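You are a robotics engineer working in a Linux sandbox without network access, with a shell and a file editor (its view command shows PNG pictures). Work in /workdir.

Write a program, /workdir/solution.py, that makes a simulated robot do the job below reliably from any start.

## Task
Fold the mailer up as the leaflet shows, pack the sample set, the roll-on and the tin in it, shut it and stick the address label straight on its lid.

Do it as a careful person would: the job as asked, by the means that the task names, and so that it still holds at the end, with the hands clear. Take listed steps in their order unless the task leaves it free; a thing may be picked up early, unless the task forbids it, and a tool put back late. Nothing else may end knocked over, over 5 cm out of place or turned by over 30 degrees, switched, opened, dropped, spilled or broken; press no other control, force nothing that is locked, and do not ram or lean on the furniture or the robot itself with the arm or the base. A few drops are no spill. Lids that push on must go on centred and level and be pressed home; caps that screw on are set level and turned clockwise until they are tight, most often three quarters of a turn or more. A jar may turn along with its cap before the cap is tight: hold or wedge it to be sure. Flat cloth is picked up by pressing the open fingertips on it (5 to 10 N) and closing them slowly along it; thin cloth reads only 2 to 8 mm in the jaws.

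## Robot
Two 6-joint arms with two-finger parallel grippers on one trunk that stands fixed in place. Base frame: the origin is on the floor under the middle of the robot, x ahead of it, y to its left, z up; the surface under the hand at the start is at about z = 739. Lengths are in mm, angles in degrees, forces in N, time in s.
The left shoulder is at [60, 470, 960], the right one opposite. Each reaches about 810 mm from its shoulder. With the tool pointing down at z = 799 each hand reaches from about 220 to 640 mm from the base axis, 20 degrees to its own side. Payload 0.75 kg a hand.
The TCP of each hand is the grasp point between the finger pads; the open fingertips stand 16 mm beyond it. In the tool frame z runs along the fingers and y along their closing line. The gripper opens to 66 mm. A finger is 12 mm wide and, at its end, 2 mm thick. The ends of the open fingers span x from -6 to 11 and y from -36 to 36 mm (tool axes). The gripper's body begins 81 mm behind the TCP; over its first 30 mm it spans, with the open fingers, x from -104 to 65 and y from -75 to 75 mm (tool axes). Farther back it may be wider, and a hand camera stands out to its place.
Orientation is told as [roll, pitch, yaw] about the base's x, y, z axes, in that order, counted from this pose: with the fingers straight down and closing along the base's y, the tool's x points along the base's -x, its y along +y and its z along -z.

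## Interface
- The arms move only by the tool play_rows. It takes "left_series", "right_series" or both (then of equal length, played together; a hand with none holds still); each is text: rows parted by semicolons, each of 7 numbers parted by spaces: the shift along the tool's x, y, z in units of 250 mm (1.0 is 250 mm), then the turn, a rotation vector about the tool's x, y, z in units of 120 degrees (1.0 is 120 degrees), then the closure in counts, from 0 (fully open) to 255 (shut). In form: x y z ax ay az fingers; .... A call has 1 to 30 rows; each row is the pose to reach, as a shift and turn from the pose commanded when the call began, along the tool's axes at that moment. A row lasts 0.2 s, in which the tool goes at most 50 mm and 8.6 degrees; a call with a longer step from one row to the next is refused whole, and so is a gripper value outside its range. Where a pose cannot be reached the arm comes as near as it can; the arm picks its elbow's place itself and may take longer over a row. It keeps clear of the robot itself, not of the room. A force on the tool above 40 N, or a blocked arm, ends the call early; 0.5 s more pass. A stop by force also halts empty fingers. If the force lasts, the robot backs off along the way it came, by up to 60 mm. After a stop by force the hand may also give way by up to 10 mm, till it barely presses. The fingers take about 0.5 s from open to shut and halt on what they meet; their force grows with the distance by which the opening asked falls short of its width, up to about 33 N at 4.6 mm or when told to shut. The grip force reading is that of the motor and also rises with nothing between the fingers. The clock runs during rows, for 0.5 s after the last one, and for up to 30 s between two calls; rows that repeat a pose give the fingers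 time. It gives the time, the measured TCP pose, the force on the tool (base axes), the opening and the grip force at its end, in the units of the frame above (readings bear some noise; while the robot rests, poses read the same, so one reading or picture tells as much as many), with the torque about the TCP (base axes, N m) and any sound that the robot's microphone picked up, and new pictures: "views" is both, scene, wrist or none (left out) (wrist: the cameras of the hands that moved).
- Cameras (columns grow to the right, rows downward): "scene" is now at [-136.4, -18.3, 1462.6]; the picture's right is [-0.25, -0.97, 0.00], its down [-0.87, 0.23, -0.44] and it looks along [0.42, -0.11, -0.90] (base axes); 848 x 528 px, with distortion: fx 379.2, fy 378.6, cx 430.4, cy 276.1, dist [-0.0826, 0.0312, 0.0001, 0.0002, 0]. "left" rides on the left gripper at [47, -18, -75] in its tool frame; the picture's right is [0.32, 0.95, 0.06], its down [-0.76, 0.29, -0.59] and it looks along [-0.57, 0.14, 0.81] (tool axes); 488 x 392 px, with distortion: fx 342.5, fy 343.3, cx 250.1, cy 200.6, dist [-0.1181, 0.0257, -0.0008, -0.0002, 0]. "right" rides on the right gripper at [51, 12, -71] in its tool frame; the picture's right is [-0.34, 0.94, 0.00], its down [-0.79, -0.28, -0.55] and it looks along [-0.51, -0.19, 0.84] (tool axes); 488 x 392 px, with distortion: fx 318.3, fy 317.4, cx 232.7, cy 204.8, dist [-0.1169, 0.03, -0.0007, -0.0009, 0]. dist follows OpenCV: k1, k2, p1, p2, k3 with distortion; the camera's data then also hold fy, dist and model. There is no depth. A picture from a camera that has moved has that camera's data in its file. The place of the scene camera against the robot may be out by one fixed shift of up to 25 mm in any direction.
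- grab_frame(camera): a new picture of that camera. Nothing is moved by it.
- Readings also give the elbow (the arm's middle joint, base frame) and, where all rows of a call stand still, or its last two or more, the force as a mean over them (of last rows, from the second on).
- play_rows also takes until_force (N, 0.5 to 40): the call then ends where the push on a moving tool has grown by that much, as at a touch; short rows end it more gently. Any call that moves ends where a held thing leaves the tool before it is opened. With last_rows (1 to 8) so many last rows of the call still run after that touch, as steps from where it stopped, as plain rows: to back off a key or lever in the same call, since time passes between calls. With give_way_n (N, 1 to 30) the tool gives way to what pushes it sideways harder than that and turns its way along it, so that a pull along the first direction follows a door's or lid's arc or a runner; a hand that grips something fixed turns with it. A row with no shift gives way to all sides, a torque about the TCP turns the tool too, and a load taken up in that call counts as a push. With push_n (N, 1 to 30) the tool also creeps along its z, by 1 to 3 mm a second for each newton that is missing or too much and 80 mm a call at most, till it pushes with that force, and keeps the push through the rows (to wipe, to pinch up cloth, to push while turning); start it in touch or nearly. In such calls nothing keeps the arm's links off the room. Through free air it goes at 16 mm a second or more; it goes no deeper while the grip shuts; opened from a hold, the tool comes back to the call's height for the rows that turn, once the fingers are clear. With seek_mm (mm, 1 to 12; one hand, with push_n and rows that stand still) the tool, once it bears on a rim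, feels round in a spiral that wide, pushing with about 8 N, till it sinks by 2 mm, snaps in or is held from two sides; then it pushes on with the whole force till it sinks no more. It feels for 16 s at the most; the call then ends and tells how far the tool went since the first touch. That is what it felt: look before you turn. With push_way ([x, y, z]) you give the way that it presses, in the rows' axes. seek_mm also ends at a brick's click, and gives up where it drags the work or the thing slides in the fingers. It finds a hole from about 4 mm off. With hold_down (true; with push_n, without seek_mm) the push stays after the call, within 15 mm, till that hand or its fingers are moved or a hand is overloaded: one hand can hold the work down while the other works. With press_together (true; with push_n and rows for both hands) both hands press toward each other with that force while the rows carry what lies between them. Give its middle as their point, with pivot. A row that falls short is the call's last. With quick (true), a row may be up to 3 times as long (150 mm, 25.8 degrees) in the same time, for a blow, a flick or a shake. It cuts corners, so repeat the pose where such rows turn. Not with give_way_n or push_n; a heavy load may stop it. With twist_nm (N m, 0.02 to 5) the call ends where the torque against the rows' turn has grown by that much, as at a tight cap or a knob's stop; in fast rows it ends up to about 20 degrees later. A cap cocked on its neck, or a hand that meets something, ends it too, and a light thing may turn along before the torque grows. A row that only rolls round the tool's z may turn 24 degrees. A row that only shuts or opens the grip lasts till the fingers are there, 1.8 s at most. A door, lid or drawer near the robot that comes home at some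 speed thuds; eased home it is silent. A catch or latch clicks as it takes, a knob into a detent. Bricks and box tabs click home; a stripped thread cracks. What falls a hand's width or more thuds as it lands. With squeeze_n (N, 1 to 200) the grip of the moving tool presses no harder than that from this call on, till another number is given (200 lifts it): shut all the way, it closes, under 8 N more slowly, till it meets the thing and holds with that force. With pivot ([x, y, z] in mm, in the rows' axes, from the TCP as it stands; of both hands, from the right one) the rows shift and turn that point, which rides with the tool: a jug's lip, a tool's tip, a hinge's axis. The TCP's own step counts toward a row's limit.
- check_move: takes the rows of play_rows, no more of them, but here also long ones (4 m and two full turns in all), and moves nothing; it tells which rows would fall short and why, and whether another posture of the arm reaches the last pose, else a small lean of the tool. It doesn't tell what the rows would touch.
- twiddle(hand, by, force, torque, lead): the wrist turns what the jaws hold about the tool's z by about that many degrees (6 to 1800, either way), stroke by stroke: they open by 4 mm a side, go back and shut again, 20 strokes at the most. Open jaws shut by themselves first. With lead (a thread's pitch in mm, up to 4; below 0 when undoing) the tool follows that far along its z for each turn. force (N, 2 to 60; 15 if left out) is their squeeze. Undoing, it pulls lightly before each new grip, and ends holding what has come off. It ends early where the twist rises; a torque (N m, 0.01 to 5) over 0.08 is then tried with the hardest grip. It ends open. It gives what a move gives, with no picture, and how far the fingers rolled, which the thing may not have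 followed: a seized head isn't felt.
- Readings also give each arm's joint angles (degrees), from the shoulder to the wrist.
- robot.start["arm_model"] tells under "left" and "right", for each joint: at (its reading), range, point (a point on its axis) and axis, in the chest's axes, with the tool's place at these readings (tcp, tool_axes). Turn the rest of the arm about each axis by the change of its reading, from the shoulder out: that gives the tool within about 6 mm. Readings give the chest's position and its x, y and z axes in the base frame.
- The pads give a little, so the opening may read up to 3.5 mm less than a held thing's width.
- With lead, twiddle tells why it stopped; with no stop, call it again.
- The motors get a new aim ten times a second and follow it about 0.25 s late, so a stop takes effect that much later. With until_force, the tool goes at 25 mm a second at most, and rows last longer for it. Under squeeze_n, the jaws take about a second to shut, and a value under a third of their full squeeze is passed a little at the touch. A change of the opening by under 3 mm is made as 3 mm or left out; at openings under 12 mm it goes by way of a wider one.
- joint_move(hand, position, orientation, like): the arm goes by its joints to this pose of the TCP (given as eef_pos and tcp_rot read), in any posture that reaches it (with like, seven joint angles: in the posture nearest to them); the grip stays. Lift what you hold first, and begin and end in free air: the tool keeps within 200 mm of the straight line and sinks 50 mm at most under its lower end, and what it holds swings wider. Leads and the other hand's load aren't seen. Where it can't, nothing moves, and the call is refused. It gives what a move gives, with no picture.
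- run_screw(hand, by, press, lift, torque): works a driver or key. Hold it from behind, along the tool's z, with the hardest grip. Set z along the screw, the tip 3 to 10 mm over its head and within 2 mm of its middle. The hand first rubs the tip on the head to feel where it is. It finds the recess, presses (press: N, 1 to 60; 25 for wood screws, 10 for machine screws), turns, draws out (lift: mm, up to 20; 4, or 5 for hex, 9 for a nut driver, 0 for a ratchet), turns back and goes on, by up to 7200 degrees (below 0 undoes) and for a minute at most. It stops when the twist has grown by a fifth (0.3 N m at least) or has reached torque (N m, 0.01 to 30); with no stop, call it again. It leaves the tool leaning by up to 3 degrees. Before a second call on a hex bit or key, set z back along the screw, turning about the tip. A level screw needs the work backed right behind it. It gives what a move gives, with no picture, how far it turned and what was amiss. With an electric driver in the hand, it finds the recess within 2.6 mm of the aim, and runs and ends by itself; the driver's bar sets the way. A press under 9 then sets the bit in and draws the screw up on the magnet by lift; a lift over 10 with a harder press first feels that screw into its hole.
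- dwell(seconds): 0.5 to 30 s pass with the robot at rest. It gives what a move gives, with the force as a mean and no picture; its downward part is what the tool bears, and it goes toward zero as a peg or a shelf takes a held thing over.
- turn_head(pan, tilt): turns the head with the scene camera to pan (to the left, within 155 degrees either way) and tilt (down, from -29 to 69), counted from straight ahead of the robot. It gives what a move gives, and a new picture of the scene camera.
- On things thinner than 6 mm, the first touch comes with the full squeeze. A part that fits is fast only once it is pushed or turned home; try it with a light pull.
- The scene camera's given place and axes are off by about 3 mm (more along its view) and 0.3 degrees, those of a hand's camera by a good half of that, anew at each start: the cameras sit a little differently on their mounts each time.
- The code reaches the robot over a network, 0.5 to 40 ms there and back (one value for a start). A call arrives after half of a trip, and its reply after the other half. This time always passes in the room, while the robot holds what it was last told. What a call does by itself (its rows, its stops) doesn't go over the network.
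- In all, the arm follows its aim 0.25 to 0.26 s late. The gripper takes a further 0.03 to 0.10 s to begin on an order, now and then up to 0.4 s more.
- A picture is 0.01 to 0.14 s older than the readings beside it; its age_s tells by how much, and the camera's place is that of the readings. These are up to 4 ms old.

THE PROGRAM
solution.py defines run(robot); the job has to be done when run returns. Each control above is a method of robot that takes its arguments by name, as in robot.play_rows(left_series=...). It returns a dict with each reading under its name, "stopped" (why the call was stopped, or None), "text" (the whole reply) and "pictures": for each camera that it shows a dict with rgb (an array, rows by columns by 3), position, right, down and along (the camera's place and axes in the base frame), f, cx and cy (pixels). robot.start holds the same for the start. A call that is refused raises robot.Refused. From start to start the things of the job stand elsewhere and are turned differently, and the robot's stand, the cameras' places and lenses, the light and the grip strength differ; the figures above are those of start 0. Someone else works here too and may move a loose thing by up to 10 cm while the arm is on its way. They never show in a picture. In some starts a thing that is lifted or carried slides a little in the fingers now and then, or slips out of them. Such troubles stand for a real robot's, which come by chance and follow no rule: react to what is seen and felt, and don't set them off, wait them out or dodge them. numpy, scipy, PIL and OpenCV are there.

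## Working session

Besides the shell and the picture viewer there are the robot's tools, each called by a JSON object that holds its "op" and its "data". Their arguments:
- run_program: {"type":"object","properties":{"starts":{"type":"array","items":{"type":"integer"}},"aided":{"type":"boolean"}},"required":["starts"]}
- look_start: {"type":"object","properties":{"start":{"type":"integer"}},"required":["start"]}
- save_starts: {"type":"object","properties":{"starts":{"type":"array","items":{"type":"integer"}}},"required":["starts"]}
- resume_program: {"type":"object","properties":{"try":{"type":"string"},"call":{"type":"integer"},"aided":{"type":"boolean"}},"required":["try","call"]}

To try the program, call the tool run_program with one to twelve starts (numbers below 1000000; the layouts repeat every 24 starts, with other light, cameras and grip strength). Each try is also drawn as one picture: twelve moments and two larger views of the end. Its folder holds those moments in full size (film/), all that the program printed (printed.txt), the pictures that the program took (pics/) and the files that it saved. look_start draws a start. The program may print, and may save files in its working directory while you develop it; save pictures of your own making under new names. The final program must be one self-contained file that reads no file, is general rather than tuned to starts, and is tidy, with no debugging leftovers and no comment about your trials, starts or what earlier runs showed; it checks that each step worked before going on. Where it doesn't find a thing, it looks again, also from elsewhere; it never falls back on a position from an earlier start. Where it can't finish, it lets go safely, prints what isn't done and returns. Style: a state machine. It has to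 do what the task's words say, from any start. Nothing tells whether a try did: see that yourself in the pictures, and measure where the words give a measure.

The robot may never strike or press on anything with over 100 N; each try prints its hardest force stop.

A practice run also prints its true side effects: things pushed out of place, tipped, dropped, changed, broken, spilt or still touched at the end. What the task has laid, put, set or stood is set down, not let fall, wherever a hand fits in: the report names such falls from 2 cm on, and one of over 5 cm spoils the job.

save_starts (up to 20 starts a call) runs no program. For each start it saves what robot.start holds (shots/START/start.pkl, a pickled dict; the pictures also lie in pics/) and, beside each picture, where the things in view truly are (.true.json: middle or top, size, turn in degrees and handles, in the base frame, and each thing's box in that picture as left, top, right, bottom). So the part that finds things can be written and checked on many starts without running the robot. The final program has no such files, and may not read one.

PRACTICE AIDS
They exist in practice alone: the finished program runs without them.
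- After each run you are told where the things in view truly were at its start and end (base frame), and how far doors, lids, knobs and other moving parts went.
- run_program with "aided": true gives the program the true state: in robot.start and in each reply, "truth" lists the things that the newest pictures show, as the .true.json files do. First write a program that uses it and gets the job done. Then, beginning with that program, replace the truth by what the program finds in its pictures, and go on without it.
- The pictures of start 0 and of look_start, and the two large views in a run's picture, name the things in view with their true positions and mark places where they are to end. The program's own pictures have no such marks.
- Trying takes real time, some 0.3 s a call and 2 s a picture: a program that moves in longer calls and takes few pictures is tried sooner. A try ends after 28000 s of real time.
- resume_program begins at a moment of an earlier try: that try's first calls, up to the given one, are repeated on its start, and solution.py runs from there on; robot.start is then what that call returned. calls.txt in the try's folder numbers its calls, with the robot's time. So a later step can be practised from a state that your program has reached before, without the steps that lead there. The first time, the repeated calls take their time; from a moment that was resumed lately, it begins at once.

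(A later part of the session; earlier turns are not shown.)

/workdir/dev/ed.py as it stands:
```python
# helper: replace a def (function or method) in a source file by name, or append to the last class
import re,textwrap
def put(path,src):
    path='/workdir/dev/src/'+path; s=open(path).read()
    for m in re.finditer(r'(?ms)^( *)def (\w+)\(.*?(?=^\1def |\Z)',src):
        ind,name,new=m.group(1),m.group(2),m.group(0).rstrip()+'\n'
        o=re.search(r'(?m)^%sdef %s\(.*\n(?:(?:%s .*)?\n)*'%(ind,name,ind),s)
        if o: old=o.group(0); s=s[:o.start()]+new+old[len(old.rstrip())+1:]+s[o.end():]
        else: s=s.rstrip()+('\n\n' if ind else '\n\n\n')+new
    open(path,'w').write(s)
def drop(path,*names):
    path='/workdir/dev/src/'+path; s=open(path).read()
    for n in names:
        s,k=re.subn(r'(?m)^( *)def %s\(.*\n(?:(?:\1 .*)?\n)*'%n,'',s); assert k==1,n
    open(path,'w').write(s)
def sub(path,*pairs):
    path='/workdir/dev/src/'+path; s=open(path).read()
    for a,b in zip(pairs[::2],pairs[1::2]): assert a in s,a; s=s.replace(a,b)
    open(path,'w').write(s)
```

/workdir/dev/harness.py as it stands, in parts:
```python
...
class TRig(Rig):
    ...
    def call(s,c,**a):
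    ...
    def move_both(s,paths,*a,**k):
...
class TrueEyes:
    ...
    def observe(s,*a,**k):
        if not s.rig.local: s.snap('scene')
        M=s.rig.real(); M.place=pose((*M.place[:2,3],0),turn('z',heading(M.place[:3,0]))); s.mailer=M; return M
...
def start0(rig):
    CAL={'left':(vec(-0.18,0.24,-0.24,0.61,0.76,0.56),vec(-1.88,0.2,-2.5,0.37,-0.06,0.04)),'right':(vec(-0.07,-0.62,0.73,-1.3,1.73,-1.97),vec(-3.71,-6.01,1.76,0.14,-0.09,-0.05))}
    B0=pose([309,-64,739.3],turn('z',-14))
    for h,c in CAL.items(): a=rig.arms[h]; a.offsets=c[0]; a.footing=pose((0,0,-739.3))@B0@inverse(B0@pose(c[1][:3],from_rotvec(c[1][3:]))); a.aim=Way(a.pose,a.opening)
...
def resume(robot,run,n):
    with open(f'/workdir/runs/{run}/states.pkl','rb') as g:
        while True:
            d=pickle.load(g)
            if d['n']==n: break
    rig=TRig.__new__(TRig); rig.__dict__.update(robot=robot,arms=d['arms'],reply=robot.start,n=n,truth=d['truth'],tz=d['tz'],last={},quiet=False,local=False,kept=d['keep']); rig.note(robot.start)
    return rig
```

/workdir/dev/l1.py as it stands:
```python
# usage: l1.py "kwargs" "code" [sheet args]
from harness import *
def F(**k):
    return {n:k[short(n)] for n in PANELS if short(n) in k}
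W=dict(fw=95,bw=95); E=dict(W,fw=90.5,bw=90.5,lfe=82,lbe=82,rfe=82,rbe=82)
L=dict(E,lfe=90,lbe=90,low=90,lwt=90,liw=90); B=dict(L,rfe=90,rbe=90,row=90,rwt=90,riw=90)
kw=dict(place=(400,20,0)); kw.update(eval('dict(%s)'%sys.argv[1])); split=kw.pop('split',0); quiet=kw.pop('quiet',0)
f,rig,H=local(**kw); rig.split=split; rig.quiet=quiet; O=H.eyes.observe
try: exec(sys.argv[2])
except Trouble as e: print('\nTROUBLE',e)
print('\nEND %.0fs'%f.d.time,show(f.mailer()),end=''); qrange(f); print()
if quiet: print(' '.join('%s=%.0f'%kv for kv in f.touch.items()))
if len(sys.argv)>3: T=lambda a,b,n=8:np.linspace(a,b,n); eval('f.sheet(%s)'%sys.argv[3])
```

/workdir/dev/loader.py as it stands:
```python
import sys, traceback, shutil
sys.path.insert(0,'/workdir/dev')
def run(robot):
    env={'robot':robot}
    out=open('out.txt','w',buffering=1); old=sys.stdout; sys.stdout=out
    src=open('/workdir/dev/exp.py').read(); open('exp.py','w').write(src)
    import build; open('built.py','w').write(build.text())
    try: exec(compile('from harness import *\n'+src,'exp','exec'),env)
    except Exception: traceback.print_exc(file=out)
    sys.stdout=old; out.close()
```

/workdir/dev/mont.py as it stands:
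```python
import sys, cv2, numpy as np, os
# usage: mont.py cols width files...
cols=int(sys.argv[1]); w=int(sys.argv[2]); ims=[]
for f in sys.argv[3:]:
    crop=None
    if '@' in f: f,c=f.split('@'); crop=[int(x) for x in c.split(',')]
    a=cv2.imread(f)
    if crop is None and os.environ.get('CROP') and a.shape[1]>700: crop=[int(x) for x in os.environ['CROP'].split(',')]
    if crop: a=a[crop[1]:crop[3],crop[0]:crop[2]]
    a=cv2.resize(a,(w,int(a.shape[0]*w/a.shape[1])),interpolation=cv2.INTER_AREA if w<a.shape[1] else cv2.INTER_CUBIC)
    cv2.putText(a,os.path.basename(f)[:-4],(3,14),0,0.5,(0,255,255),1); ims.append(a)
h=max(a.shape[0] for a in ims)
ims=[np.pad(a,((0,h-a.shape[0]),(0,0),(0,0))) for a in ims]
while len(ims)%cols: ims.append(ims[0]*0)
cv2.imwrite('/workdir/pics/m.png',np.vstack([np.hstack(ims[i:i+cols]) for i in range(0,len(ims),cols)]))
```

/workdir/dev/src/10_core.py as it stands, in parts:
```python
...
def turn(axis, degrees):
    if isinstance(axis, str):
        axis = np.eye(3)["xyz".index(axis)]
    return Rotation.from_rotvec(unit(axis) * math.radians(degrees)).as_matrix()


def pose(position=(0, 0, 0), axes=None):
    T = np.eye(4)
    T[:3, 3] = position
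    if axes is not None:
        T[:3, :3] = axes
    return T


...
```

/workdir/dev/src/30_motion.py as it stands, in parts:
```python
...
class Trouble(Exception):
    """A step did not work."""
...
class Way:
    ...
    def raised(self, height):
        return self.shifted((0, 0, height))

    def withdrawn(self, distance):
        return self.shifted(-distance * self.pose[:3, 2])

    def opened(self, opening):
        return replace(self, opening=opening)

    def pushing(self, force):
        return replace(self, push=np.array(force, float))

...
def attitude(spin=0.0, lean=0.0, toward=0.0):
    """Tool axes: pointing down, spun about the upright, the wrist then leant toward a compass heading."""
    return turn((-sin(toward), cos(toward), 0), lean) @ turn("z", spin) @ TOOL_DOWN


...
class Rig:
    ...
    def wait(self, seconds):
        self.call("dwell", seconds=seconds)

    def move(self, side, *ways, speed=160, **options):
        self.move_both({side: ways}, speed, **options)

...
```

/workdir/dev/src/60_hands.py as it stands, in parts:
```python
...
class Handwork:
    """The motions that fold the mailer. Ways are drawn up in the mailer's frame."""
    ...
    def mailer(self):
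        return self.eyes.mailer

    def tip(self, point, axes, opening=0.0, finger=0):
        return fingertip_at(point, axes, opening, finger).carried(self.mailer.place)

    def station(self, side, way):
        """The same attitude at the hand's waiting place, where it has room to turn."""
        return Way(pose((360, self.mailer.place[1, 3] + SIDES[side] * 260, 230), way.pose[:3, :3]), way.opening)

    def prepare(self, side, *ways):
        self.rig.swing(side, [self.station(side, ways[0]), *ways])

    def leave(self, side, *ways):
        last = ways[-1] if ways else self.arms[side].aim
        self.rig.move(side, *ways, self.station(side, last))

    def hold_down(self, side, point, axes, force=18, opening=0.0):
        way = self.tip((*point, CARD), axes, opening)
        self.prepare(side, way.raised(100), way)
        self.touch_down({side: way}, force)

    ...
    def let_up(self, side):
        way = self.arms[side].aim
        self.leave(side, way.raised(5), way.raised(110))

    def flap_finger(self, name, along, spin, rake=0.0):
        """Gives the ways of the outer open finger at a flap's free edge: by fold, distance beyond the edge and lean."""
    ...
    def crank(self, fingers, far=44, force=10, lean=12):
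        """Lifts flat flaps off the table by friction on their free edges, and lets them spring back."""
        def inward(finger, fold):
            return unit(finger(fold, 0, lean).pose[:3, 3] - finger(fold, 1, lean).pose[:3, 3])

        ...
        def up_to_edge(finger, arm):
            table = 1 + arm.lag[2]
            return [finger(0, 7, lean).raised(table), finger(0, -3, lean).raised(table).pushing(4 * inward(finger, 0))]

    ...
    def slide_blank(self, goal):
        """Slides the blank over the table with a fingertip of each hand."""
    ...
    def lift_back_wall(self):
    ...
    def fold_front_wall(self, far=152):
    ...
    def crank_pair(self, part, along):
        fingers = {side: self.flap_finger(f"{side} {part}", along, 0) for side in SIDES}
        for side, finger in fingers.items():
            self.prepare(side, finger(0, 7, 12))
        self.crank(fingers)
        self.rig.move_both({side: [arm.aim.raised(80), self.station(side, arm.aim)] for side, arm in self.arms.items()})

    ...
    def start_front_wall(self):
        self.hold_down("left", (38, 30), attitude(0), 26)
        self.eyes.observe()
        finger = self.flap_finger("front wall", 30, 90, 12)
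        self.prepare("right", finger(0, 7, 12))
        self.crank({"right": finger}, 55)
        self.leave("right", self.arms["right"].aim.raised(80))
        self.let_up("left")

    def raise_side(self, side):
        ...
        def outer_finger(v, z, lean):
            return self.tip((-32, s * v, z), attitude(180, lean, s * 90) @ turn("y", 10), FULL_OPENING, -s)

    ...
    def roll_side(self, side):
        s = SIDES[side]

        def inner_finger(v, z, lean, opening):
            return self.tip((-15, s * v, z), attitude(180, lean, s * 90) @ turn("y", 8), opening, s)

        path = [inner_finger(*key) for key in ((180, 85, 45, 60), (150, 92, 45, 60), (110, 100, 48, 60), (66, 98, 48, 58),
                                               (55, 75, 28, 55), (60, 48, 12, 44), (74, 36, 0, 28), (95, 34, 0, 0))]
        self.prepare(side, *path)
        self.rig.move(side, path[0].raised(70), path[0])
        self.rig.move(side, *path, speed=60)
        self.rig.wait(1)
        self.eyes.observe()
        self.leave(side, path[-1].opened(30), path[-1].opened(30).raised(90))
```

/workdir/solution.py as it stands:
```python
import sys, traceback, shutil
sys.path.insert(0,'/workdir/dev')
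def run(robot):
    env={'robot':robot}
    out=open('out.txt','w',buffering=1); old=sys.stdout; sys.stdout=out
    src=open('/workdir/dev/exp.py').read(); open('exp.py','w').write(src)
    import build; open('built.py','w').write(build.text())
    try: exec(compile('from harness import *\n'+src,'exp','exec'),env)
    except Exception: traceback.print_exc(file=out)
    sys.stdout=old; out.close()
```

```bash
cd /workdir/dev; python3 - <<'E'
from ed import *
sub('60_hands.py','''attitude(180, lean, s * 90) @ turn("y", 10), FULL''','''attitude(180, lean, s * 90) @ turn("y", (lean - 30) / 2), FULL''',
'''self.tip((-15, s * v, z), attitude(180, lean, s * 90) @ turn("y", 8), opening, s)''','''self.tip((-36, s * v, z), attitude(180, lean, s * 90) @ turn("y", -12), opening, s)''',
'''self.leave(side, path[-1].opened(30), path[-1].opened(30).raised(90))''','''self.leave(side, inner_finger(80, 34, 0, 30), inner_finger(80, 90, 0, 30), inner_finger(80, 130, 15, 30))''')
E
python3 l1.py "place=(400,40,0),folds=F(fw=83,bw=38,lbe=22,rbe=75,rfe=78,liw=10,riw=10)" "rig.quiet=1; H.hold_back_wall(); O(); rig.quiet=0; rig.split=2; H.raise_side('right'); O(); rig.split=1; H.roll_side('right')" "T(33,52,12),views=((180,10),),scale=1.1,centre=(0,-100,80)" | sed 's/L\.f[+-]:[a-z]*=[0-9]* *//g'
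```

```text
9 21s prepare:52 (397 41 -0 y0.7 t0) fw:83 bw:84 low:1 lwt:-1 liw:10 riw:10 rfe:78 rbe:75 | leaflet:tf=0 R.f-:floor=23 R.f+:floor=23 q 23,-3,122,-129,-48,-6
10 23s raise_side:254  | [R lag -1,0,-1 F 0,0,0 o66]
11 24s raise_side:255  |   [R lag 0,0,0 F 0,0,0 o66]
12 26s raise_side:255 row:14 rwt:11 riw:21 | R.f+:riw=1  [R lag 1,0,0 F 0,-1,0 o66]
13 28s raise_side:255 (396 41 -0 y0.4 t0) fw:81 row:52 rwt:33 riw:31 rfe:81 rbe:83 | R.f+:riw=2  [R lag 2,-1,0 F 1,-1,1 o66]
14 30s raise_side:255 (396 40 -0 y0.6 t0) fw:83 bw:83 row:41 rwt:28 riw:24 rfe:80 rbe:80 |   [R lag 2,-1,0 F 0,0,0 o66]
15 30s raise_side:255 (396 40 -0 y0.7 t0) row:30 rwt:19 riw:16 rfe:78 rbe:75 |   [R lag -4,4,1 F 0,0,0 o66]
16 35s raise_side:256  |  
17 36s leave:56  |   [R lag 0,0,0 F 0,0,0 o66]
18 38s leave:56 (395 40 0 y0.7 t0) row:27 rwt:18 riw:15 | R.f+:riw=0  [R lag 0,0,0 F 0,0,0 o66]
19 40s leave:56 (395 40 0 y0.6 t0) row:30 rwt:19 riw:16 |   [R lag 0,0,0 F 0,0,0 o66]
20 40s prepare:52 (395 40 -0 y0.6 t0) |   q 18,7,112,-130,-70,-9
21 42s roll_side:268 (395 40 0 y0.6 t0) row:28 rwt:18 riw:15 | R.f-:riw=0  [R lag -1,0,-1 F 0,0,0 o60]
22 43s roll_side:269 (395 40 -0 y0.6 t0) |   [R lag -1,0,-1 F 0,0,0 o60]
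23 44s roll_side:269 (395 40 0 y0.6 t0) row:30 rwt:19 riw:16 |   [R lag 0,0,0 F 0,0,0 o60]
24 45s roll_side:269 (395 40 -0 y0.6 t0) fw:82 low:0 row:43 rwt:23 riw:17 rfe:79 rbe:80 | R.f+:riw=6 R.f+:rwt=14  [R lag 2,-3,0 F -3,-6,5 o60]
25 47s roll_side:269 (398 44 -0 y1.3 t0) fw:81 row:89 rwt:7 riw:0 rfe:89 rbe:89 | R.f+:rwt=28 R.f+:riw=1 R.f-:riw=9  [R lag 7,7,25 F -1,-3,19 o58]
26 48s roll_side:269 (403 47 -0 y1.1 t0) bw:84 lwt:0 row:86 rwt:32 riw:-1 | R.f+:rwt=11 R.f-:riw=22 R.f+:riw=16  [R lag 11,10,31 F -1,-3,25 o57]
27 49s roll_side:269 (402 49 -0 y1.2 t0) fw:82 bw:83 low:1 lwt:-1 row:76 rwt:59 riw:-2 rfe:87 rbe:87 | R.f+:riw=36 R.f-:riw=36  [R lag 12,7,40 F -5,-9,34 o57]
28 50s roll_side:269 (398 50 -0 y-0.4 t0) fw:83 bw:82 low:0 lbe:2 row:33 rwt:104 riw:8 rfe:78 rbe:75 | [R lag 8,-26,8 F -2,-18,14 o52]
29 51s roll_side:269 (400 49 -0 y-0.1 t0) bw:83 row:31 rwt:103 riw:10 rfe:75 rbe:76 | R.f+:riw=77 R.f-:rfe=5 R.f+:rwt=32  [R lag 10,-22,8 F -6,-14,15 o53]
30 52s roll_side:270 (403 48 -0 y0.4 t0) bw:84 lbe:1 rwt:105 riw:8 rbe:77 | 
31 52s leave:56 (404 52 -0 y-0.7 t0) fw:82 bw:85 lwt:0 lbe:3 rwt:114 riw:-1 rfe:73 | R.f-:rfe=9  [R lag 6,-26,7 F -6,-17,15 o51]
32 53s leave:56 (404 53 -0 y-0.6 t0) bw:84 lwt:-1 row:52 rwt:62 riw:18 rfe:82 rbe:83 | R.f+:riw=41  [R lag 1,-1,1 F 0,0,0 o30]
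33 54s leave:56 (404 52 -0 y-0.6 t0) fw:83 lwt:0 row:42 rwt:57 riw:13 rfe:79 rbe:80 | R.f+:riw=0  [R lag 0,0,1 F 0,0,0 o30]
34 56s leave:56 (403 52 -0 y-0.5 t0) fw:82 |   [R lag 0,0,0 F 0,0,0 o30]
END 56s (403 52 -0 y-0.5 t0) fw:82 bw:84 liw:10 lbe:3 row:42 rwt:57 riw:13 rfe:79 rbe:80
 left [  -2.    3.   88.    0.   57. -139.] [ 40.  51. 129.  92.  80.  40.] min|j5| 57.0
 right [  18.   -4.   52. -171.  -83.  -59.] [ 55.  57. 128.   0.  80. 145.] min|j5| 30.0
```

```bash
cd /workdir/dev; python3 - <<'E'
from ed import *
put('60_hands.py','''
    def side_finger(self, side, finger, v, z, lean, opening):
        """A fingertip (the inner one +1, the outer one -1) at a side wall, the jaws closing across the wall."""
        s = SIDES[side]
        rake = np.interp(v, (90, 200), (-12, 6))
        return self.tip((-35, s * v, z), attitude(180, lean, s * 90) @ turn("y", rake), opening, s * finger)

    def raise_side(self, side):
        path = [self.side_finger(side, -1, *key, FULL_OPENING) for key in
                ((255, 3, 42), (239, 3, 42), (228, 20, 42), (203, 46, 42), (173, 68, 42), (140, 77, 38), (108, 72, 34))]
        self.prepare(side, *path)
        self.rig.move(side, path[0].raised(100), path[0].raised(8))
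        self.rig.move(side, *path, speed=70)
        self.rig.wait(5)
        self.rig.move(side, *path[:3:-1], path[4].withdrawn(15), path[4].withdrawn(30).raised(60))

    def roll_side(self, side):
        path = [self.side_finger(side, 1, *key) for key in
                ((195, 55, 38, 20), (160, 58, 44, 28), (132, 74, 48, 38), (100, 90, 48, 50), (66, 96, 48, 58),
                 (55, 75, 28, 55), (60, 48, 12, 44), (74, 36, 0, 28), (95, 34, 0, 0))]
        self.rig.move(side, path[0].raised(90), path[0])
        self.rig.move(side, *path, speed=60)
        self.rig.wait(1)
        self.eyes.observe()
        self.leave(side, *[self.side_finger(side, 1, *key) for key in ((80, 34, 0, 30), (80, 90, 0, 30), (80, 130, 15, 30))])
''')
E
python3 l1.py "place=(400,40,0),folds=F(fw=83,bw=38,lbe=22,rbe=75,rfe=78,liw=10,riw=10)" "rig.quiet=1; H.hold_back_wall(); O(); rig.quiet=0; H.raise_side('right'); O(); rig.split=1; H.roll_side('right')" "T(33,52,12),views=((180,10),),scale=1.1,centre=(0,-100,80)" | sed 's/L\.f[+-]:[a-z]*=[0-9]* *//g'
```

```text
9 21s prepare:52 (397 41 -0 y0.7 t0) fw:83 bw:84 low:1 lwt:-1 liw:10 riw:10 rfe:78 rbe:75 | leaflet:tf=0 R.f-:floor=23 R.f+:floor=23 q 23,-3,122,-129,-48,-6
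10 23s raise_side:248  | [R lag -1,0,-1 F 0,0,0 o66]
11 27s raise_side:249 (396 41 -0 y0.5 t0) fw:81 row:54 rwt:64 riw:48 rfe:88 rbe:83 | R.f+:riw=6  [R lag 3,-2,3 F -1,-3,4 o66]
12 32s raise_side:250 (394 42 -0 y0.3 t0) fw:83 bw:83 low:0 row:53 rwt:65 riw:47 rfe:83 |  
13 34s raise_side:251 (395 42 -0 y0.4 t0) row:23 rwt:32 riw:20 rfe:78 rbe:75 | R.f+:riw=10  [R lag 0,0,1 F 0,0,0 o66]
14 36s roll_side:257 (395 43 -0 y0.4 t0) bw:84 |   [R lag 0,0,-1 F 0,0,0 o20]
15 36s roll_side:258 (396 43 -0 y0.5 t0) |   [R lag 0,0,-1 F 0,0,0 o20]
16 38s roll_side:258 (396 43 -0 y0.4 t0) low:1 row:26 rwt:47 riw:34 | R.f-:riw=2  [R lag 1,0,1 F -1,-1,1 o28]
17 39s roll_side:258 (396 43 -0 y0.2 t0) fw:82 row:46 rwt:53 riw:37 rfe:80 rbe:82 |   [R lag 1,0,1 F -1,-2,1 o38]
18 40s roll_side:258 (395 43 -0 y0.3 t0) fw:81 row:62 rwt:51 riw:36 rfe:84 rbe:85 |   [R lag 1,-1,0 F -1,-1,1 o50]
19 41s roll_side:258 (396 43 -0 y0.4 t0) row:83 rwt:42 riw:30 rfe:88 rbe:89 | R.f-:riw=2 R.f+:row=3  [R lag 2,-2,1 F -1,-3,2 o58]
20 42s roll_side:258 (395 44 -0 y0.3 t0) row:84 rwt:57 riw:43 | [R lag 2,-1,1 F 0,-1,1 o55]
21 43s roll_side:258 fw:83 row:88 rwt:66 riw:62 rfe:89 | R.f+:row=8 R.f-:riw=3  [R lag 1,2,4 F 0,0,3 o44]
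22 44s roll_side:258 row:89 rwt:64 riw:88 rfe:90 | R.f+:row=13 R.f-:riw=5  [R lag 1,2,7 F -1,-1,7 o28]
23 45s roll_side:258 (397 42 -0 y0.8 t0) low:0 row:90 rwt:63 riw:117 rbe:90 | R.f+:row=41 R.f-:riw=41  [R lag 3,-1,6 F 3,6,3 o9]
24 46s roll_side:259 (397 42 -0 y0.9 t0) fw:84 rwt:65 riw:115 |  
25 47s leave:56 row:89 rwt:64 riw:94 | R.f-:riw=5  [R lag 0,4,4 F -1,2,3 o30]
26 48s leave:56 (396 42 0 y0.7 t0) fw:82 low:1 row:51 rwt:40 riw:67 rfe:82 rbe:83 | R.f+:row=6  [R lag 2,-1,1 F 0,0,0 o30]
27 49s leave:56 (396 43 0 y0.8 t0) bw:83 row:45 rwt:33 riw:60 rfe:79 rbe:81 | R.f-:riw=0  [R lag 0,0,1 F 0,0,0 o30]
28 50s leave:56 (396 43 0 y0.9 t0) |   [R lag 0,0,0 F 0,0,0 o30]
END 50s (396 43 0 y0.9 t0) fw:82 bw:83 liw:10 row:45 rwt:33 riw:60 rfe:79 rbe:81
 left [  -2.    3.   88.    0.   57. -139.] [ 40.  51. 129.  92.  80.  40.] min|j5| 57.0
 right [  23.   -4.   52. -171.  -81.  -60.] [ 55.  57. 129.   0.  80. 145.] min|j5| 29.0
```

```bash
cd /workdir/dev; cat > exp.py <<'E'
rig=TRig(robot); start0(rig); rig.call('turn_head',pan=0,tilt=55); H=Handwork(rig,TrueEyes(rig)); O=H.eyes.observe
H.slide_blank(pose((305,-65,0))); O()
H.crank_pair('inner wall',0); O(); H.crank_pair('back ear',88); O()
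if H.mailer.folds['left back ear']<6: raise Trouble('ear')
H.lift_back_wall(); O(); H.slide_blank(pose((405,55,0))); O()
H.start_front_wall(); O()
if H.mailer.folds['front wall']<6: raise Trouble('fw')
H.fold_front_wall(); O()
E
cp loader.py ../solution.py
```

```text
(no output)
```

{"op": "run_program", "data": {"starts": [0], "aided": true}}

```text
start 0: the program ran to its end; ended at 37 s after 28 calls; force stops 0; side effects: none; picture: runs/019_start0/film.png
truly, at the start (base frame, mm): mailer middle [309.0, -64.0, 741.0], turned -104.0 degrees; sample set middle [464.0, 198.0, 747.0], turned 57.0 degrees; mailer inside top [313.0, -65.0, 742.0], turned -104.0 degrees; roll-on middle [317.0, 266.0, 748.0], turned -45.0 degrees; tin middle [563.0, 298.0, 747.0], turned 45.0 degrees; address label middle [395.0, -345.0, 815.0], turned -109.0 degrees; mailer left inner wall middle [359.0, 141.0, 741.0], turned to 0.0 degrees (shut 90.0, open 0.0); mailer left wall top middle [350.0, 104.0, 741.0], turned to 0.0 degrees (shut 90.0, open 0.0); mailer back wall middle [401.0, -86.0, 741.0], turned to -0.0 degrees (shut 90.0, open 0.0); mailer right back ear middle [370.0, -204.0, 741.0], turned to 0.0 degrees (shut 90.0, open 0.0); mailer right outer wall middle [277.0, -194.0, 741.0], turned to -0.0 degrees (shut 90.0, open 0.0); mailer left outer wall middle [341.0, 66.0, 741.0], turned to -0.0 degrees (shut 90.0, open 0.0); mailer right wall top middle [268.0, -232.0, 741.0], turned to 0.0 degrees (shut 90.0, open 0.0); mailer front wall middle [217.0, -41.0, 741.0], turned to 0.0 degrees (shut 90.0, open 0.0); mailer lid middle [491.0, -108.0, 741.0], turned to -0.0 degrees (shut 90.0, open 0.0); mailer left back ear middle [428.0, 32.0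, 741.0], turned to 0.0 degrees (shut 90.0, open 0.0)
truly, at the end (base frame, mm): mailer middle [318.0, -68.0, 741.0], turned -94.0 degrees; sample set middle [464.0, 198.0, 747.0], turned 57.0 degrees; mailer inside top [322.0, -68.0, 742.0], turned -94.0 degrees; roll-on middle [317.0, 266.0, 748.0], turned -45.0 degrees; tin middle [563.0, 298.0, 747.0], turned 45.0 degrees; address label middle [395.0, -345.0, 815.0], turned -109.0 degrees; label feeder middle [436.0, -359.0, 777.0], turned -109.0 degrees; mailer left inner wall middle [331.0, 142.0, 745.0], turned to 3.7 degrees (shut 90.0, open 0.0); mailer right inner wall middle [305.0, -278.0, 746.0], turned to 3.6 degrees (shut 90.0, open 0.0); mailer left wall top middle [329.0, 105.0, 741.0], turned to 3.1 degrees (shut 90.0, open 0.0); mailer right wall top middle [307.0, -240.0, 741.0], turned to 3.7 degrees (shut 90.0, open 0.0); mailer left outer wall middle [326.0, 66.0, 741.0], turned to -0.0 degrees (shut 90.0, open 0.0); mailer right outer wall middle [310.0, -202.0, 741.0], turned to 0.2 degrees (shut 90.0, open 0.0); mailer right back ear middle [403.0, -195.0, 741.0], turned to 0.2 degrees (shut 90.0, open 0.0); mailer left back ear middle [418.0, 47.0, 741.0], turned to 0.4 degrees (shut 90.0, open 0.0); mailer left front ear middle [232.0, 59.0, 741.0], turned to 0.1 degrees (shut 90.0, open 0.0)
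truly, parts that move: mailer left inner wall turns from 90 (shut) to 0 (open) degrees: 0 at the start, 0 to 19.9 on the way, 3.7 at the end; mailer left wall top turns from 90 (shut) to 0 (open) degrees: 0 at the start, 0 to 19.6 on the way, 3.1 at the end; mailer back wall turns from 90 (shut) to 0 (open) degrees: -0 at the start, -0.5 to -0 on the way, -0.5 at the end; mailer right back ear turns from 90 (shut) to 0 (open) degrees: 0 at the start, -0.4 to 0.2 on the way, 0.2 at the end; mailer right outer wall turns from 90 (shut) to 0 (open) degrees: -0 at the start, -0 to 0.2 on the way, 0.2 at the end; mailer left outer wall turns from 90 (shut) to 0 (open) degrees: -0 at the start, -0 to 0.2 on the way, -0 at the end; mailer right wall top turns from 90 (shut) to 0 (open) degrees: 0 at the start, 0 to 20.8 on the way, 3.7 at the end; mailer front wall turns from 90 (shut) to 0 (open) degrees: 0 at the start, 0 to 0 on the way, 0 at the end
```

```bash
cd /workdir; cat $(dev/last)/out.txt | cut -c1-220
```

```text
1 2s <module>:2 (309 -64 0 y-14.0 t0)
3 3s prepare:52  q 43,11,93,-1,75,29
4 5s prepare:52  q 26,-2,110,1,70,41
5 8s touch_down:65  [L lag -2,-1,-2 F 2,-2,8 o0] [R lag -3,-2,-2 F 1,1,4 o0]
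6 8s touch_down:67  [L lag 0,0,0 F -2,3,13 o0] [R lag 0,0,0 F 2,1,11 o0]
7 10s slide_blank:122 (309 -64 0 y-2.0 t0) [L lag -2,0,0 F 6,-6,1 o0] [R lag -1,0,0 F -7,-3,11 o0]
8 12s slide_blank:123  [L lag 2,0,4 F 0,-1,-3 o0] [R lag -2,2,1 F 1,0,-4 o0]
9 13s slide_blank:124  [L lag 0,0,2 F 4,-6,0 o0] [R lag 1,1,0 F 0,0,-3 o0]
11 14s prepare:52  q 39,7,100,9,66,33
12 16s prepare:52  q 19,-5,114,13,65,18
13 18s each:90  [L lag -2,2,-1 F 0,1,8 o66] [R lag -3,-1,-1 F 1,-1,6 o66]
14 20s each:90 (309 -71 0 y-1.0 t0) [L lag -2,-5,2 F -3,5,2 o66] [R lag -2,-10,0 F -10,-19,20 o66]
15 22s each:90 (310 -72 0 y-1.0 t0) lwt:20 liw:20 rwt:21 riw:20 [L lag -3,-1,-1 F 0,6,-1 o66] [R lag -2,0,-1 F 0,-6,-1 o66]
17 23s each:90 (311 -71 0 y-1.0 t0) lwt:3 liw:4 rwt:4 riw:4 [L lag -1,1,-1 F 1,-1,1 o66] [R lag -1,1,0 F 1,1,2 o66]
18 25s crank_pair:207  [L lag 0,2,2 F 0,0,-3 o66] [R lag 0,0,0 F -1,0,-2 o66]
20 26s prepare:52  q 39,6,100,9,65,34
21 27s prepare:52  q 17,-6,115,14,66,16
22 30s each:90  [L lag -1,2,-1 F 3,-1,12 o66] [R lag -3,-1,-1 F -1,-2,9 o66]
23 31s each:90 (312 -71 0 y-1.0 t0) [L lag 0,1,0 F -6,13,5 o66] [R lag 1,-2,0 F -5,-10,5 o66]
24 33s each:90 (313 -70 27 y-2.0 t1) [L lag 3,13,-14 F -5,20,1 o66] [R lag 0,-14,-9 F 1,-13,-4 o66]
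26 35s each:90 (318 -68 0 y-4.0 t0) [L lag 2,-1,2 F 5,-7,-3 o66] [R lag 0,0,-2 F 0,1,3 o66]
27 37s crank_pair:207  [L lag -2,0,1 F 4,-4,0 o66] [R lag 0,0,1 F 4,3,0 o66]Traceback (most recent call last):
  File "solution.py", line 8, in run
    try: exec(compile('from harness import *\n'+src,'exp','exec'),env)
         ~~~~^^^^^^^^^^^^^^^^^^^^^^^^^^^^^^^^^^^^^^^^^^^^^^^^^^^^^^^^^
  File "exp", line 5, in <module>
S.Trouble: ear
```

```bash
cd /workdir/dev; python3 - <<'E'
from ed import *
put('60_hands.py','''
    def start_side_walls(self):
        fingers = {side: self.flap_finger(side + " inner wall", 0, 0) for side in SIDES}
        for side, finger in fingers.items():
            self.prepare(side, finger(0, 7, 12))
        self.crank(fingers, 64, 8)
        self.rig.move_both({side: [arm.aim.raised(80), self.station(side, arm.aim)] for side, arm in self.arms.items()})

    def start_back_ear(self):
        self.hold_down("right", (48, -20), attitude(-90), 26)
        self.eyes.observe()
        finger = self.flap_finger("left back ear", 76, 0)
        self.prepare("left", finger(0, 7, 12))
        self.crank({"left": finger}, 50)
        self.leave("left", self.arms["left"].aim.raised(80))
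        self.let_up("right")
''')
drop('60_hands.py','crank_pair')
E
cat > exp.py <<'E'
rig=resume(robot,'019_start0',9); H=Handwork(rig,TrueEyes(rig)); O=H.eyes.observe
H.start_side_walls(); O(); H.start_back_ear(); O()
if H.mailer.folds['left back ear']<6: raise Trouble('ear')
H.lift_back_wall(); O(); H.slide_blank(pose((405,55,0))); O()
H.start_front_wall(); O()
if H.mailer.folds['front wall']<6: raise Trouble('fw')
H.fold_front_wall(); O()
E
```

```text
(no output)
```

{"op": "resume_program", "data": {"try": "019_start0", "call": 9, "aided": true}}

```text
start 0: the program ran to its end; ended at 111 s after 52 calls; force stops 0; side effects: wj mailer is still touched; picture: runs/020_start0/film.png
truly, at the start (base frame, mm): mailer middle [309.0, -64.0, 741.0], turned -104.0 degrees; sample set middle [464.0, 198.0, 747.0], turned 57.0 degrees; mailer inside top [313.0, -65.0, 742.0], turned -104.0 degrees; roll-on middle [317.0, 266.0, 748.0], turned -45.0 degrees; tin middle [563.0, 298.0, 747.0], turned 45.0 degrees; address label middle [395.0, -345.0, 815.0], turned -109.0 degrees; mailer left inner wall middle [359.0, 141.0, 741.0], turned to 0.0 degrees (shut 90.0, open 0.0); mailer left wall top middle [350.0, 104.0, 741.0], turned to 0.0 degrees (shut 90.0, open 0.0); mailer back wall middle [401.0, -86.0, 741.0], turned to -0.0 degrees (shut 90.0, open 0.0); mailer right back ear middle [370.0, -204.0, 741.0], turned to 0.0 degrees (shut 90.0, open 0.0); mailer right outer wall middle [277.0, -194.0, 741.0], turned to -0.0 degrees (shut 90.0, open 0.0); mailer left outer wall middle [341.0, 66.0, 741.0], turned to -0.0 degrees (shut 90.0, open 0.0); mailer right wall top middle [268.0, -232.0, 741.0], turned to 0.0 degrees (shut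 90.0, open 0.0); mailer front wall middle [217.0, -41.0, 741.0], turned to 0.0 degrees (shut 90.0, open 0.0); mailer lid middle [491.0, -108.0, 741.0], turned to -0.0 degrees (shut 90.0, open 0.0); mailer left back ear middle [428.0, 32.0, 741.0], turned to 0.0 degrees (shut 90.0, open 0.0)
truly, at the end (base frame, mm): mailer middle [394.0, 43.0, 741.0], turned -88.0 degrees; sample set middle [495.0, 224.0, 747.0], turned 39.0 degrees; mailer inside top [398.0, 43.0, 742.0], turned -88.0 degrees; roll-on middle [323.0, 283.0, 748.0], turned -26.0 degrees; tin middle [563.0, 298.0, 747.0], turned 45.0 degrees; mailer front wall middle [300.0, 40.0, 741.0], turned to -0.0 degrees (shut 90.0, open 0.0); mailer back wall middle [484.0, 46.0, 758.0], turned to 29.4 degrees (shut 90.0, open 0.0); mailer left back ear middle [473.0, 163.0, 769.0], turned to 29.8 degrees (shut 90.0, open 0.0); mailer left outer wall middle [390.0, 177.0, 742.0], turned to 1.2 degrees (shut 90.0, open 0.0); mailer left front ear middle [297.0, 161.0, 741.0], turned to 0.0 degrees (shut 90.0, open 0.0); mailer right front ear middle [305.0, -81.0, 741.0], turned to 0.1 degrees (shut 90.0, open 0.0); mailer lid middle [565.0, 48.0, 803.0], turned to -0.8 degrees (shut 90.0, open 0.0); mailer left wall top middle [389.0, 216.0, 743.0], turned to 7.6 degrees (shut 90.0, open 0.0); mailer right back ear middle [487.0, -76.0, 758.0], turned to 0.0 degrees (shut 90.0, open 0.0); mailer left lid wing middle [562.0, 162.0, 803.0], turned to 0.0 degrees (shut 90.0, open 0.0); mailer right outer wall middle [398.0, -91.0, 741.0], turned to -0.0 degrees (shut 90.0, open 0.0)
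truly, parts that move: mailer left inner wall turns from 90 (shut) to 0 (open) degrees: 0 at the start, 0 to 35.4 on the way, 14.2 at the end; mailer left wall top turns from 90 (shut) to 0 (open) degrees: 0 at the start, 0 to 21.5 on the way, 7.6 at the end; mailer back wall turns from 90 (shut) to 0 (open) degrees: -0 at the start, -0 to 70.5 on the way, 29.4 at the end; mailer right back ear turns from 90 (shut) to 0 (open) degrees: 0 at the start, 0 to 0 on the way, 0 at the end; mailer right outer wall turns from 90 (shut) to 0 (open) degrees: -0 at the start, -0 to 0.1 on the way, -0 at the end; mailer left outer wall turns from 90 (shut) to 0 (open) degrees: -0 at the start, -0 to 1.2 on the way, 1.2 at the end; mailer right wall top turns from 90 (shut) to 0 (open) degrees: 0 at the start, 0 to 14.6 on the way, 2.2 at the end; mailer front wall turns from 90 (shut) to 0 (open) degrees: 0 at the start, 0 to 0 on the way, -0 at the end
```

```bash
cd /workdir; cat $(dev/last)/out.txt | grep -v prepare: | cut -c1-220
```

```text
13 18s each:90  [L lag -3,1,-1 F 1,-1,11 o66] [R lag -3,0,-1 F 0,-1,6 o66]
14 20s each:90 (310 -70 0 y-1.0 t0) [L lag -2,-5,1 F -2,7,3 o66] [R lag -1,-7,0 F -8,-13,12 o66]
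15 23s each:90 (309 -70 0 y-1.0 t0) lwt:22 liw:35 rwt:15 riw:46 [L lag 0,6,-4 F -4,11,7 o66] [R lag -1,-3,-2 F -1,-7,3 o66]
17 24s each:90 (309 -73 0 y-1.0 t0) lwt:5 liw:12 rwt:2 riw:18 [L lag -1,0,-1 F 1,-1,2 o66] [R lag -1,0,1 F 0,0,2 o66]
18 26s start_side_walls:267  [L lag 0,1,2 F -1,0,-2 o66] [R lag 0,0,0 F -2,0,-2 o66]
21 32s touch_down:65  [R lag -1,-1,-2 F 0,0,11 o0]
22 33s touch_down:67  [R lag 0,0,0 F 4,4,31 o0]
25 37s each:90  [L lag -2,1,-1 F -1,2,10 o66]
26 38s each:90  [L lag -1,2,0 F -9,15,5 o66]
27 41s each:90 (309 -74 0 y-1.0 t0) lbe:44 [L lag 0,2,-5 F -3,12,6 o66]
29 42s each:90 lbe:17 [L lag 1,-2,3 F 5,-7,-2 o66]
30 44s leave:56  [L lag 0,-2,1 F 5,-4,0 o66]
31 48s leave:56 (308 -75 0 y-1.0 t0) [R lag -1,0,0 F 4,3,1 o0]
34 53s touch_down:65  [R lag -2,-2,-2 F 0,0,8 o0]
35 53s touch_down:67  [R lag 0,0,0 F 3,4,23 o0]
38 57s lift_back_wall:134  [L lag 0,0,0 F -2,2,3 o66]
39 61s lift_back_wall:135 lbe:51 [L lag -1,-1,-1 F -7,4,0 o2]
40 64s lift_back_wall:136 (307 -74 0 y0.0 t0) bw:70 lbe:27 [L lag -1,0,-1 F 5,-3,1 o2]
41 71s lift_back_wall:137 
42 74s lift_back_wall:138 bw:33 lbe:30 [L lag 0,1,-1 F -4,4,2 o20]
43 76s leave:56  [L lag 0,1,-1 F 4,-2,-3 o20]
44 80s leave:56 (306 -75 0 y0.0 t0) [R lag -2,0,0 F 1,0,-2 o0]
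48 87s touch_down:65  [L lag -1,1,-2 F 2,-4,10 o0] [R lag -1,-1,-2 F 2,-1,7 o0]
49 88s touch_down:67  [L lag 0,0,0 F 1,-2,13 o0] [R lag 0,0,0 F 1,0,12 o0]
50 92s slide_blank:122 (394 43 0 y2.0 t0) lwt:9 liw:16 [L lag 1,6,0 F 4,-4,-1 o0] [R lag 1,-1,0 F -5,-8,8 o0]
51 94s slide_blank:123 (394 43 1 y2.0 t1) lwt:8 liw:14 [L lag 0,-1,2 F -1,0,-3 o0] [R lag 1,2,3 F 0,1,-4 o0]
52 96s slide_blank:124 bw:29 [L lag -1,-2,2 F 1,1,-4 o0] [R lag -2,1,0 F 4,3,0 o0]
55 101s touch_down:65 (394 43 0 y2.0 t0) lid:-1 low:1 [L lag 0,0,-2 F 5,-4,10 o0]
56 102s touch_down:67  [L lag 0,0,0 F 2,-1,29 o0]
59 108s each:90  [R lag -3,-1,1 F -1,-2,10 o66]
60 109s each:90  [R lag 12,-2,3 F -5,-8,2 o66]
61 110s each:90  {'right hand out of reach, approached as far as the arm can': 'row 4 (row 4: the arm would meet the other arm; short by 23.0 mm and 1.0 degrees)'} [R lag 0,0,0 F -11,-10,1 o65]Traceback (most recent call
  File "solution.py", line 8, in run
    try: exec(compile('from harness import *\n'+src,'exp','exec'),env)
         ~~~~^^^^^^^^^^^^^^^^^^^^^^^^^^^^^^^^^^^^^^^^^^^^^^^^^^^^^^^^^
  File "exp", line 6, in <module>
  File "/workdir/dev/src/60_hands.py", line 233, in start_front_wall
    self.crank({"right": finger}, 55)
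    ~~~~~~~~~~^^^^^^^^^^^^^^^^^^^^^^^
  File "/workdir/dev/src/60_hands.py", line 106, in crank
    each(arc, 100)
    ~~~~^^^^^^^^^^
  File "/workdir/dev/src/60_hands.py", line 90, in each
    self.rig.move_both({side: path(finger, self.arms[side]) for side, finger in fingers.items()}, speed)
    ~~~~~~~~~~~~~~~~~~^^^^^^^^^^^^^^^^^^^^^^^^^^^^^^^^^^^^^^^^^^^^^^^^^^^^^^^^^^^^^^^^^^^^^^^^^^^^^^^^^^
  File "/workdir/dev/harness.py", line 50, in move_both
    try: super().move_both(paths,*a,**k)
         ~~~~~~~~~~~~~~~~~^^^^^^^^^^^^^^
  File "/workdir/dev/src/30_motion.py", line 175, in move_both
    self.play({side: ways[first:first + 30] for side, ways in rows.items()}, options)
    ~~~~~~~~~^^^^^^^^^^^^^^^^^^^^^^^^^^^^^^^^^^^^^^^^^^^^^^^^^^^^^^^^^^^^^^^^^^^^^^^^
  File "/workdir/dev/src/30_motion.py", line 196, in play
    raise Trouble(f"the move was stopped: {stopped}")
S.Trouble: the move was stopped: right hand out of reach, approached as far as the arm can
```

```bash
cd /workdir/dev; python3 - <<'E'
from ed import *
sub('60_hands.py','''            return [finger(0, 7, lean).raised(table), finger(0, -3, lean).raised(table).pushing(4 * inward(finger, 0))]''',
'''            against = finger(0, -4, lean).raised(table)
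            return [finger(0, 7, lean).raised(table), against, against, against.pushing(3 * inward(finger, 0))]''',
'self.hold_down("left", (38, 30), attitude(0), 26)','self.hold_down("left", (50, 35), attitude(0), 26)','self.flap_finger("front wall", 30, 90, 12)','self.flap_finger("front wall", 5, 90, 10)')
E
cat > exp.py <<'E'
rig=resume(robot,'020_start0',52); H=Handwork(rig,TrueEyes(rig)); O=H.eyes.observe
H.start_front_wall(); O()
if H.mailer.folds['front wall']<6: raise Trouble('fw')
rig.split=5; H.fold_front_wall(); O()
E
```

```text
(no output)
```

{"op": "resume_program", "data": {"try": "020_start0", "call": 52, "aided": true}}

```text
start 0: the program ran to its end; ended at 111 s after 9 calls; force stops 0; side effects: wj mailer is still touched; wj mailer front is still touched; picture: runs/021_start0/film.png
truly, at the start (base frame, mm): mailer middle [309.0, -64.0, 741.0], turned -104.0 degrees; sample set middle [464.0, 198.0, 747.0], turned 57.0 degrees; mailer inside top [313.0, -65.0, 742.0], turned -104.0 degrees; roll-on middle [317.0, 266.0, 748.0], turned -45.0 degrees; tin middle [563.0, 298.0, 747.0], turned 45.0 degrees; address label middle [395.0, -345.0, 815.0], turned -109.0 degrees; mailer left inner wall middle [359.0, 141.0, 741.0], turned to 0.0 degrees (shut 90.0, open 0.0); mailer left wall top middle [350.0, 104.0, 741.0], turned to 0.0 degrees (shut 90.0, open 0.0); mailer back wall middle [401.0, -86.0, 741.0], turned to -0.0 degrees (shut 90.0, open 0.0); mailer right back ear middle [370.0, -204.0, 741.0], turned to 0.0 degrees (shut 90.0, open 0.0); mailer right outer wall middle [277.0, -194.0, 741.0], turned to -0.0 degrees (shut 90.0, open 0.0); mailer left outer wall middle [341.0, 66.0, 741.0], turned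 to -0.0 degrees (shut 90.0, open 0.0); mailer right wall top middle [268.0, -232.0, 741.0], turned to 0.0 degrees (shut 90.0, open 0.0); mailer front wall middle [217.0, -41.0, 741.0], turned to 0.0 degrees (shut 90.0, open 0.0); mailer lid middle [491.0, -108.0, 741.0], turned to -0.0 degrees (shut 90.0, open 0.0); mailer left back ear middle [428.0, 32.0, 741.0], turned to 0.0 degrees (shut 90.0, open 0.0)
truly, at the end (base frame, mm): mailer middle [395.0, 43.0, 741.0], turned -88.0 degrees; sample set middle [495.0, 224.0, 747.0], turned 39.0 degrees; mailer inside top [399.0, 43.0, 742.0], turned -88.0 degrees; roll-on middle [323.0, 283.0, 748.0], turned -26.0 degrees; tin middle [563.0, 298.0, 747.0], turned 45.0 degrees; mailer front wall middle [301.0, 39.0, 745.0], turned to 7.6 degrees (shut 90.0, open 0.0); mailer back wall middle [485.0, 46.0, 758.0], turned to 29.5 degrees (shut 90.0, open 0.0); mailer left back ear middle [472.0, 164.0, 769.0], turned to 29.8 degrees (shut 90.0, open 0.0); mailer left outer wall middle [390.0, 177.0, 742.0], turned to 1.2 degrees (shut 90.0, open 0.0); mailer left front ear middle [297.0, 161.0, 745.0], turned to 0.0 degrees (shut 90.0, open 0.0); mailer right front ear middle [306.0, -82.0, 745.0], turned to 0.1 degrees (shut 90.0, open 0.0); mailer lid middle [566.0, 49.0, 803.0], turned to -0.8 degrees (shut 90.0, open 0.0); mailer left wall top middle [388.0, 215.0, 743.0], turned to 7.6 degrees (shut 90.0, open 0.0); mailer left lid wing middle [562.0, 163.0, 803.0], turned to 0.0 degrees (shut 90.0, open 0.0); mailer right back ear middle [488.0, -75.0, 758.0], turned to 0.0 degrees (shut 90.0, open 0.0); mailer right outer wall middle [400.0, -91.0, 741.0], turned to 0.0 degrees (shut 90.0, open 0.0)
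truly, parts that move: mailer left inner wall turns from 90 (shut) to 0 (open) degrees: 0 at the start, 0 to 35.4 on the way, 14.2 at the end; mailer left wall top turns from 90 (shut) to 0 (open) degrees: 0 at the start, 0 to 21.5 on the way, 7.6 at the end; mailer back wall turns from 90 (shut) to 0 (open) degrees: -0 at the start, -0 to 70.5 on the way, 29.5 at the end; mailer right back ear turns from 90 (shut) to 0 (open) degrees: 0 at the start, 0 to 0 on the way, 0 at the end; mailer right outer wall turns from 90 (shut) to 0 (open) degrees: -0 at the start, -0 to 0.1 on the way, 0 at the end; mailer left outer wall turns from 90 (shut) to 0 (open) degrees: -0 at the start, -0 to 1.2 on the way, 1.2 at the end; mailer right wall top turns from 90 (shut) to 0 (open) degrees: 0 at the start, 0 to 14.6 on the way, 2.2 at the end; mailer front wall turns from 90 (shut) to 0 (open) degrees: 0 at the start, 0 to 7.6 on the way, 7.6 at the end
```

```bash
cd /workdir; cat $(dev/last)/out.txt | grep -v prepare: | cut -c1-220
```

```text
55 101s touch_down:65 (394 43 0 y2.0 t0) bw:30 lid:-1 low:1 [L lag -1,0,-2 F 4,-4,10 o0]
56 102s touch_down:67  [L lag 0,0,0 F 5,-4,32 o0]
59 108s each:90  [R lag -3,-1,0 F 0,0,13 o66]
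60 110s each:90  [R lag 7,-1,1 F -4,-3,0 o66]
61 111s each:90 (395 43 0 y2.0 t0) fw:8 {'right hand out of reach, approached as far as the arm can': 'row 5 (row 5: the arm would meet the other arm; short by 7.0 mm and 0.0 degrees)'} [R lag 0,0,0 F -9,2,-7 o66]Traceba
  File "solution.py", line 8, in run
    try: exec(compile('from harness import *\n'+src,'exp','exec'),env)
         ~~~~^^^^^^^^^^^^^^^^^^^^^^^^^^^^^^^^^^^^^^^^^^^^^^^^^^^^^^^^^
  File "exp", line 3, in <module>
  File "/workdir/dev/src/60_hands.py", line 234, in start_front_wall
    self.crank({"right": finger}, 55)
    ~~~~~~~~~~^^^^^^^^^^^^^^^^^^^^^^^
  File "/workdir/dev/src/60_hands.py", line 107, in crank
    each(arc, 100)
    ~~~~^^^^^^^^^^
  File "/workdir/dev/src/60_hands.py", line 90, in each
    self.rig.move_both({side: path(finger, self.arms[side]) for side, finger in fingers.items()}, speed)
    ~~~~~~~~~~~~~~~~~~^^^^^^^^^^^^^^^^^^^^^^^^^^^^^^^^^^^^^^^^^^^^^^^^^^^^^^^^^^^^^^^^^^^^^^^^^^^^^^^^^^
  File "/workdir/dev/harness.py", line 50, in move_both
    try: super().move_both(paths,*a,**k)
         ~~~~~~~~~~~~~~~~~^^^^^^^^^^^^^^
  File "/workdir/dev/src/30_motion.py", line 175, in move_both
    self.play({side: ways[first:first + 30] for side, ways in rows.items()}, options)
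    ~~~~~~~~~^^^^^^^^^^^^^^^^^^^^^^^^^^^^^^^^^^^^^^^^^^^^^^^^^^^^^^^^^^^^^^^^^^^^^^^^
  File "/workdir/dev/src/30_motion.py", line 196, in play
    raise Trouble(f"the move was stopped: {stopped}")
S.Trouble: the move was stopped: right hand out of reach, approached as far as the arm can
```

```bash
cd /workdir; ls runs/021_start0/ runs/021_start0/film; python3 dev/mont.py 1 1100 runs/021_start0/k_057_scene.png@200,130,600,380
```

```text
runs/021_start0/:
built.py
calls.txt
exp.py
film
film.png
k_053_scene.pkl
k_053_scene.png
k_057_scene.pkl
k_057_scene.png
out.txt
pics
printed.txt
solution.py
states.pkl

runs/021_start0/film:
00_12s.png
01_18s.png
02_32s.png
03_39s.png
04_53s.png
05_61s.png
06_80s.png
07_87s.png
08_96s.png
09_101s.png
10_108s.png
11_111s.png
```

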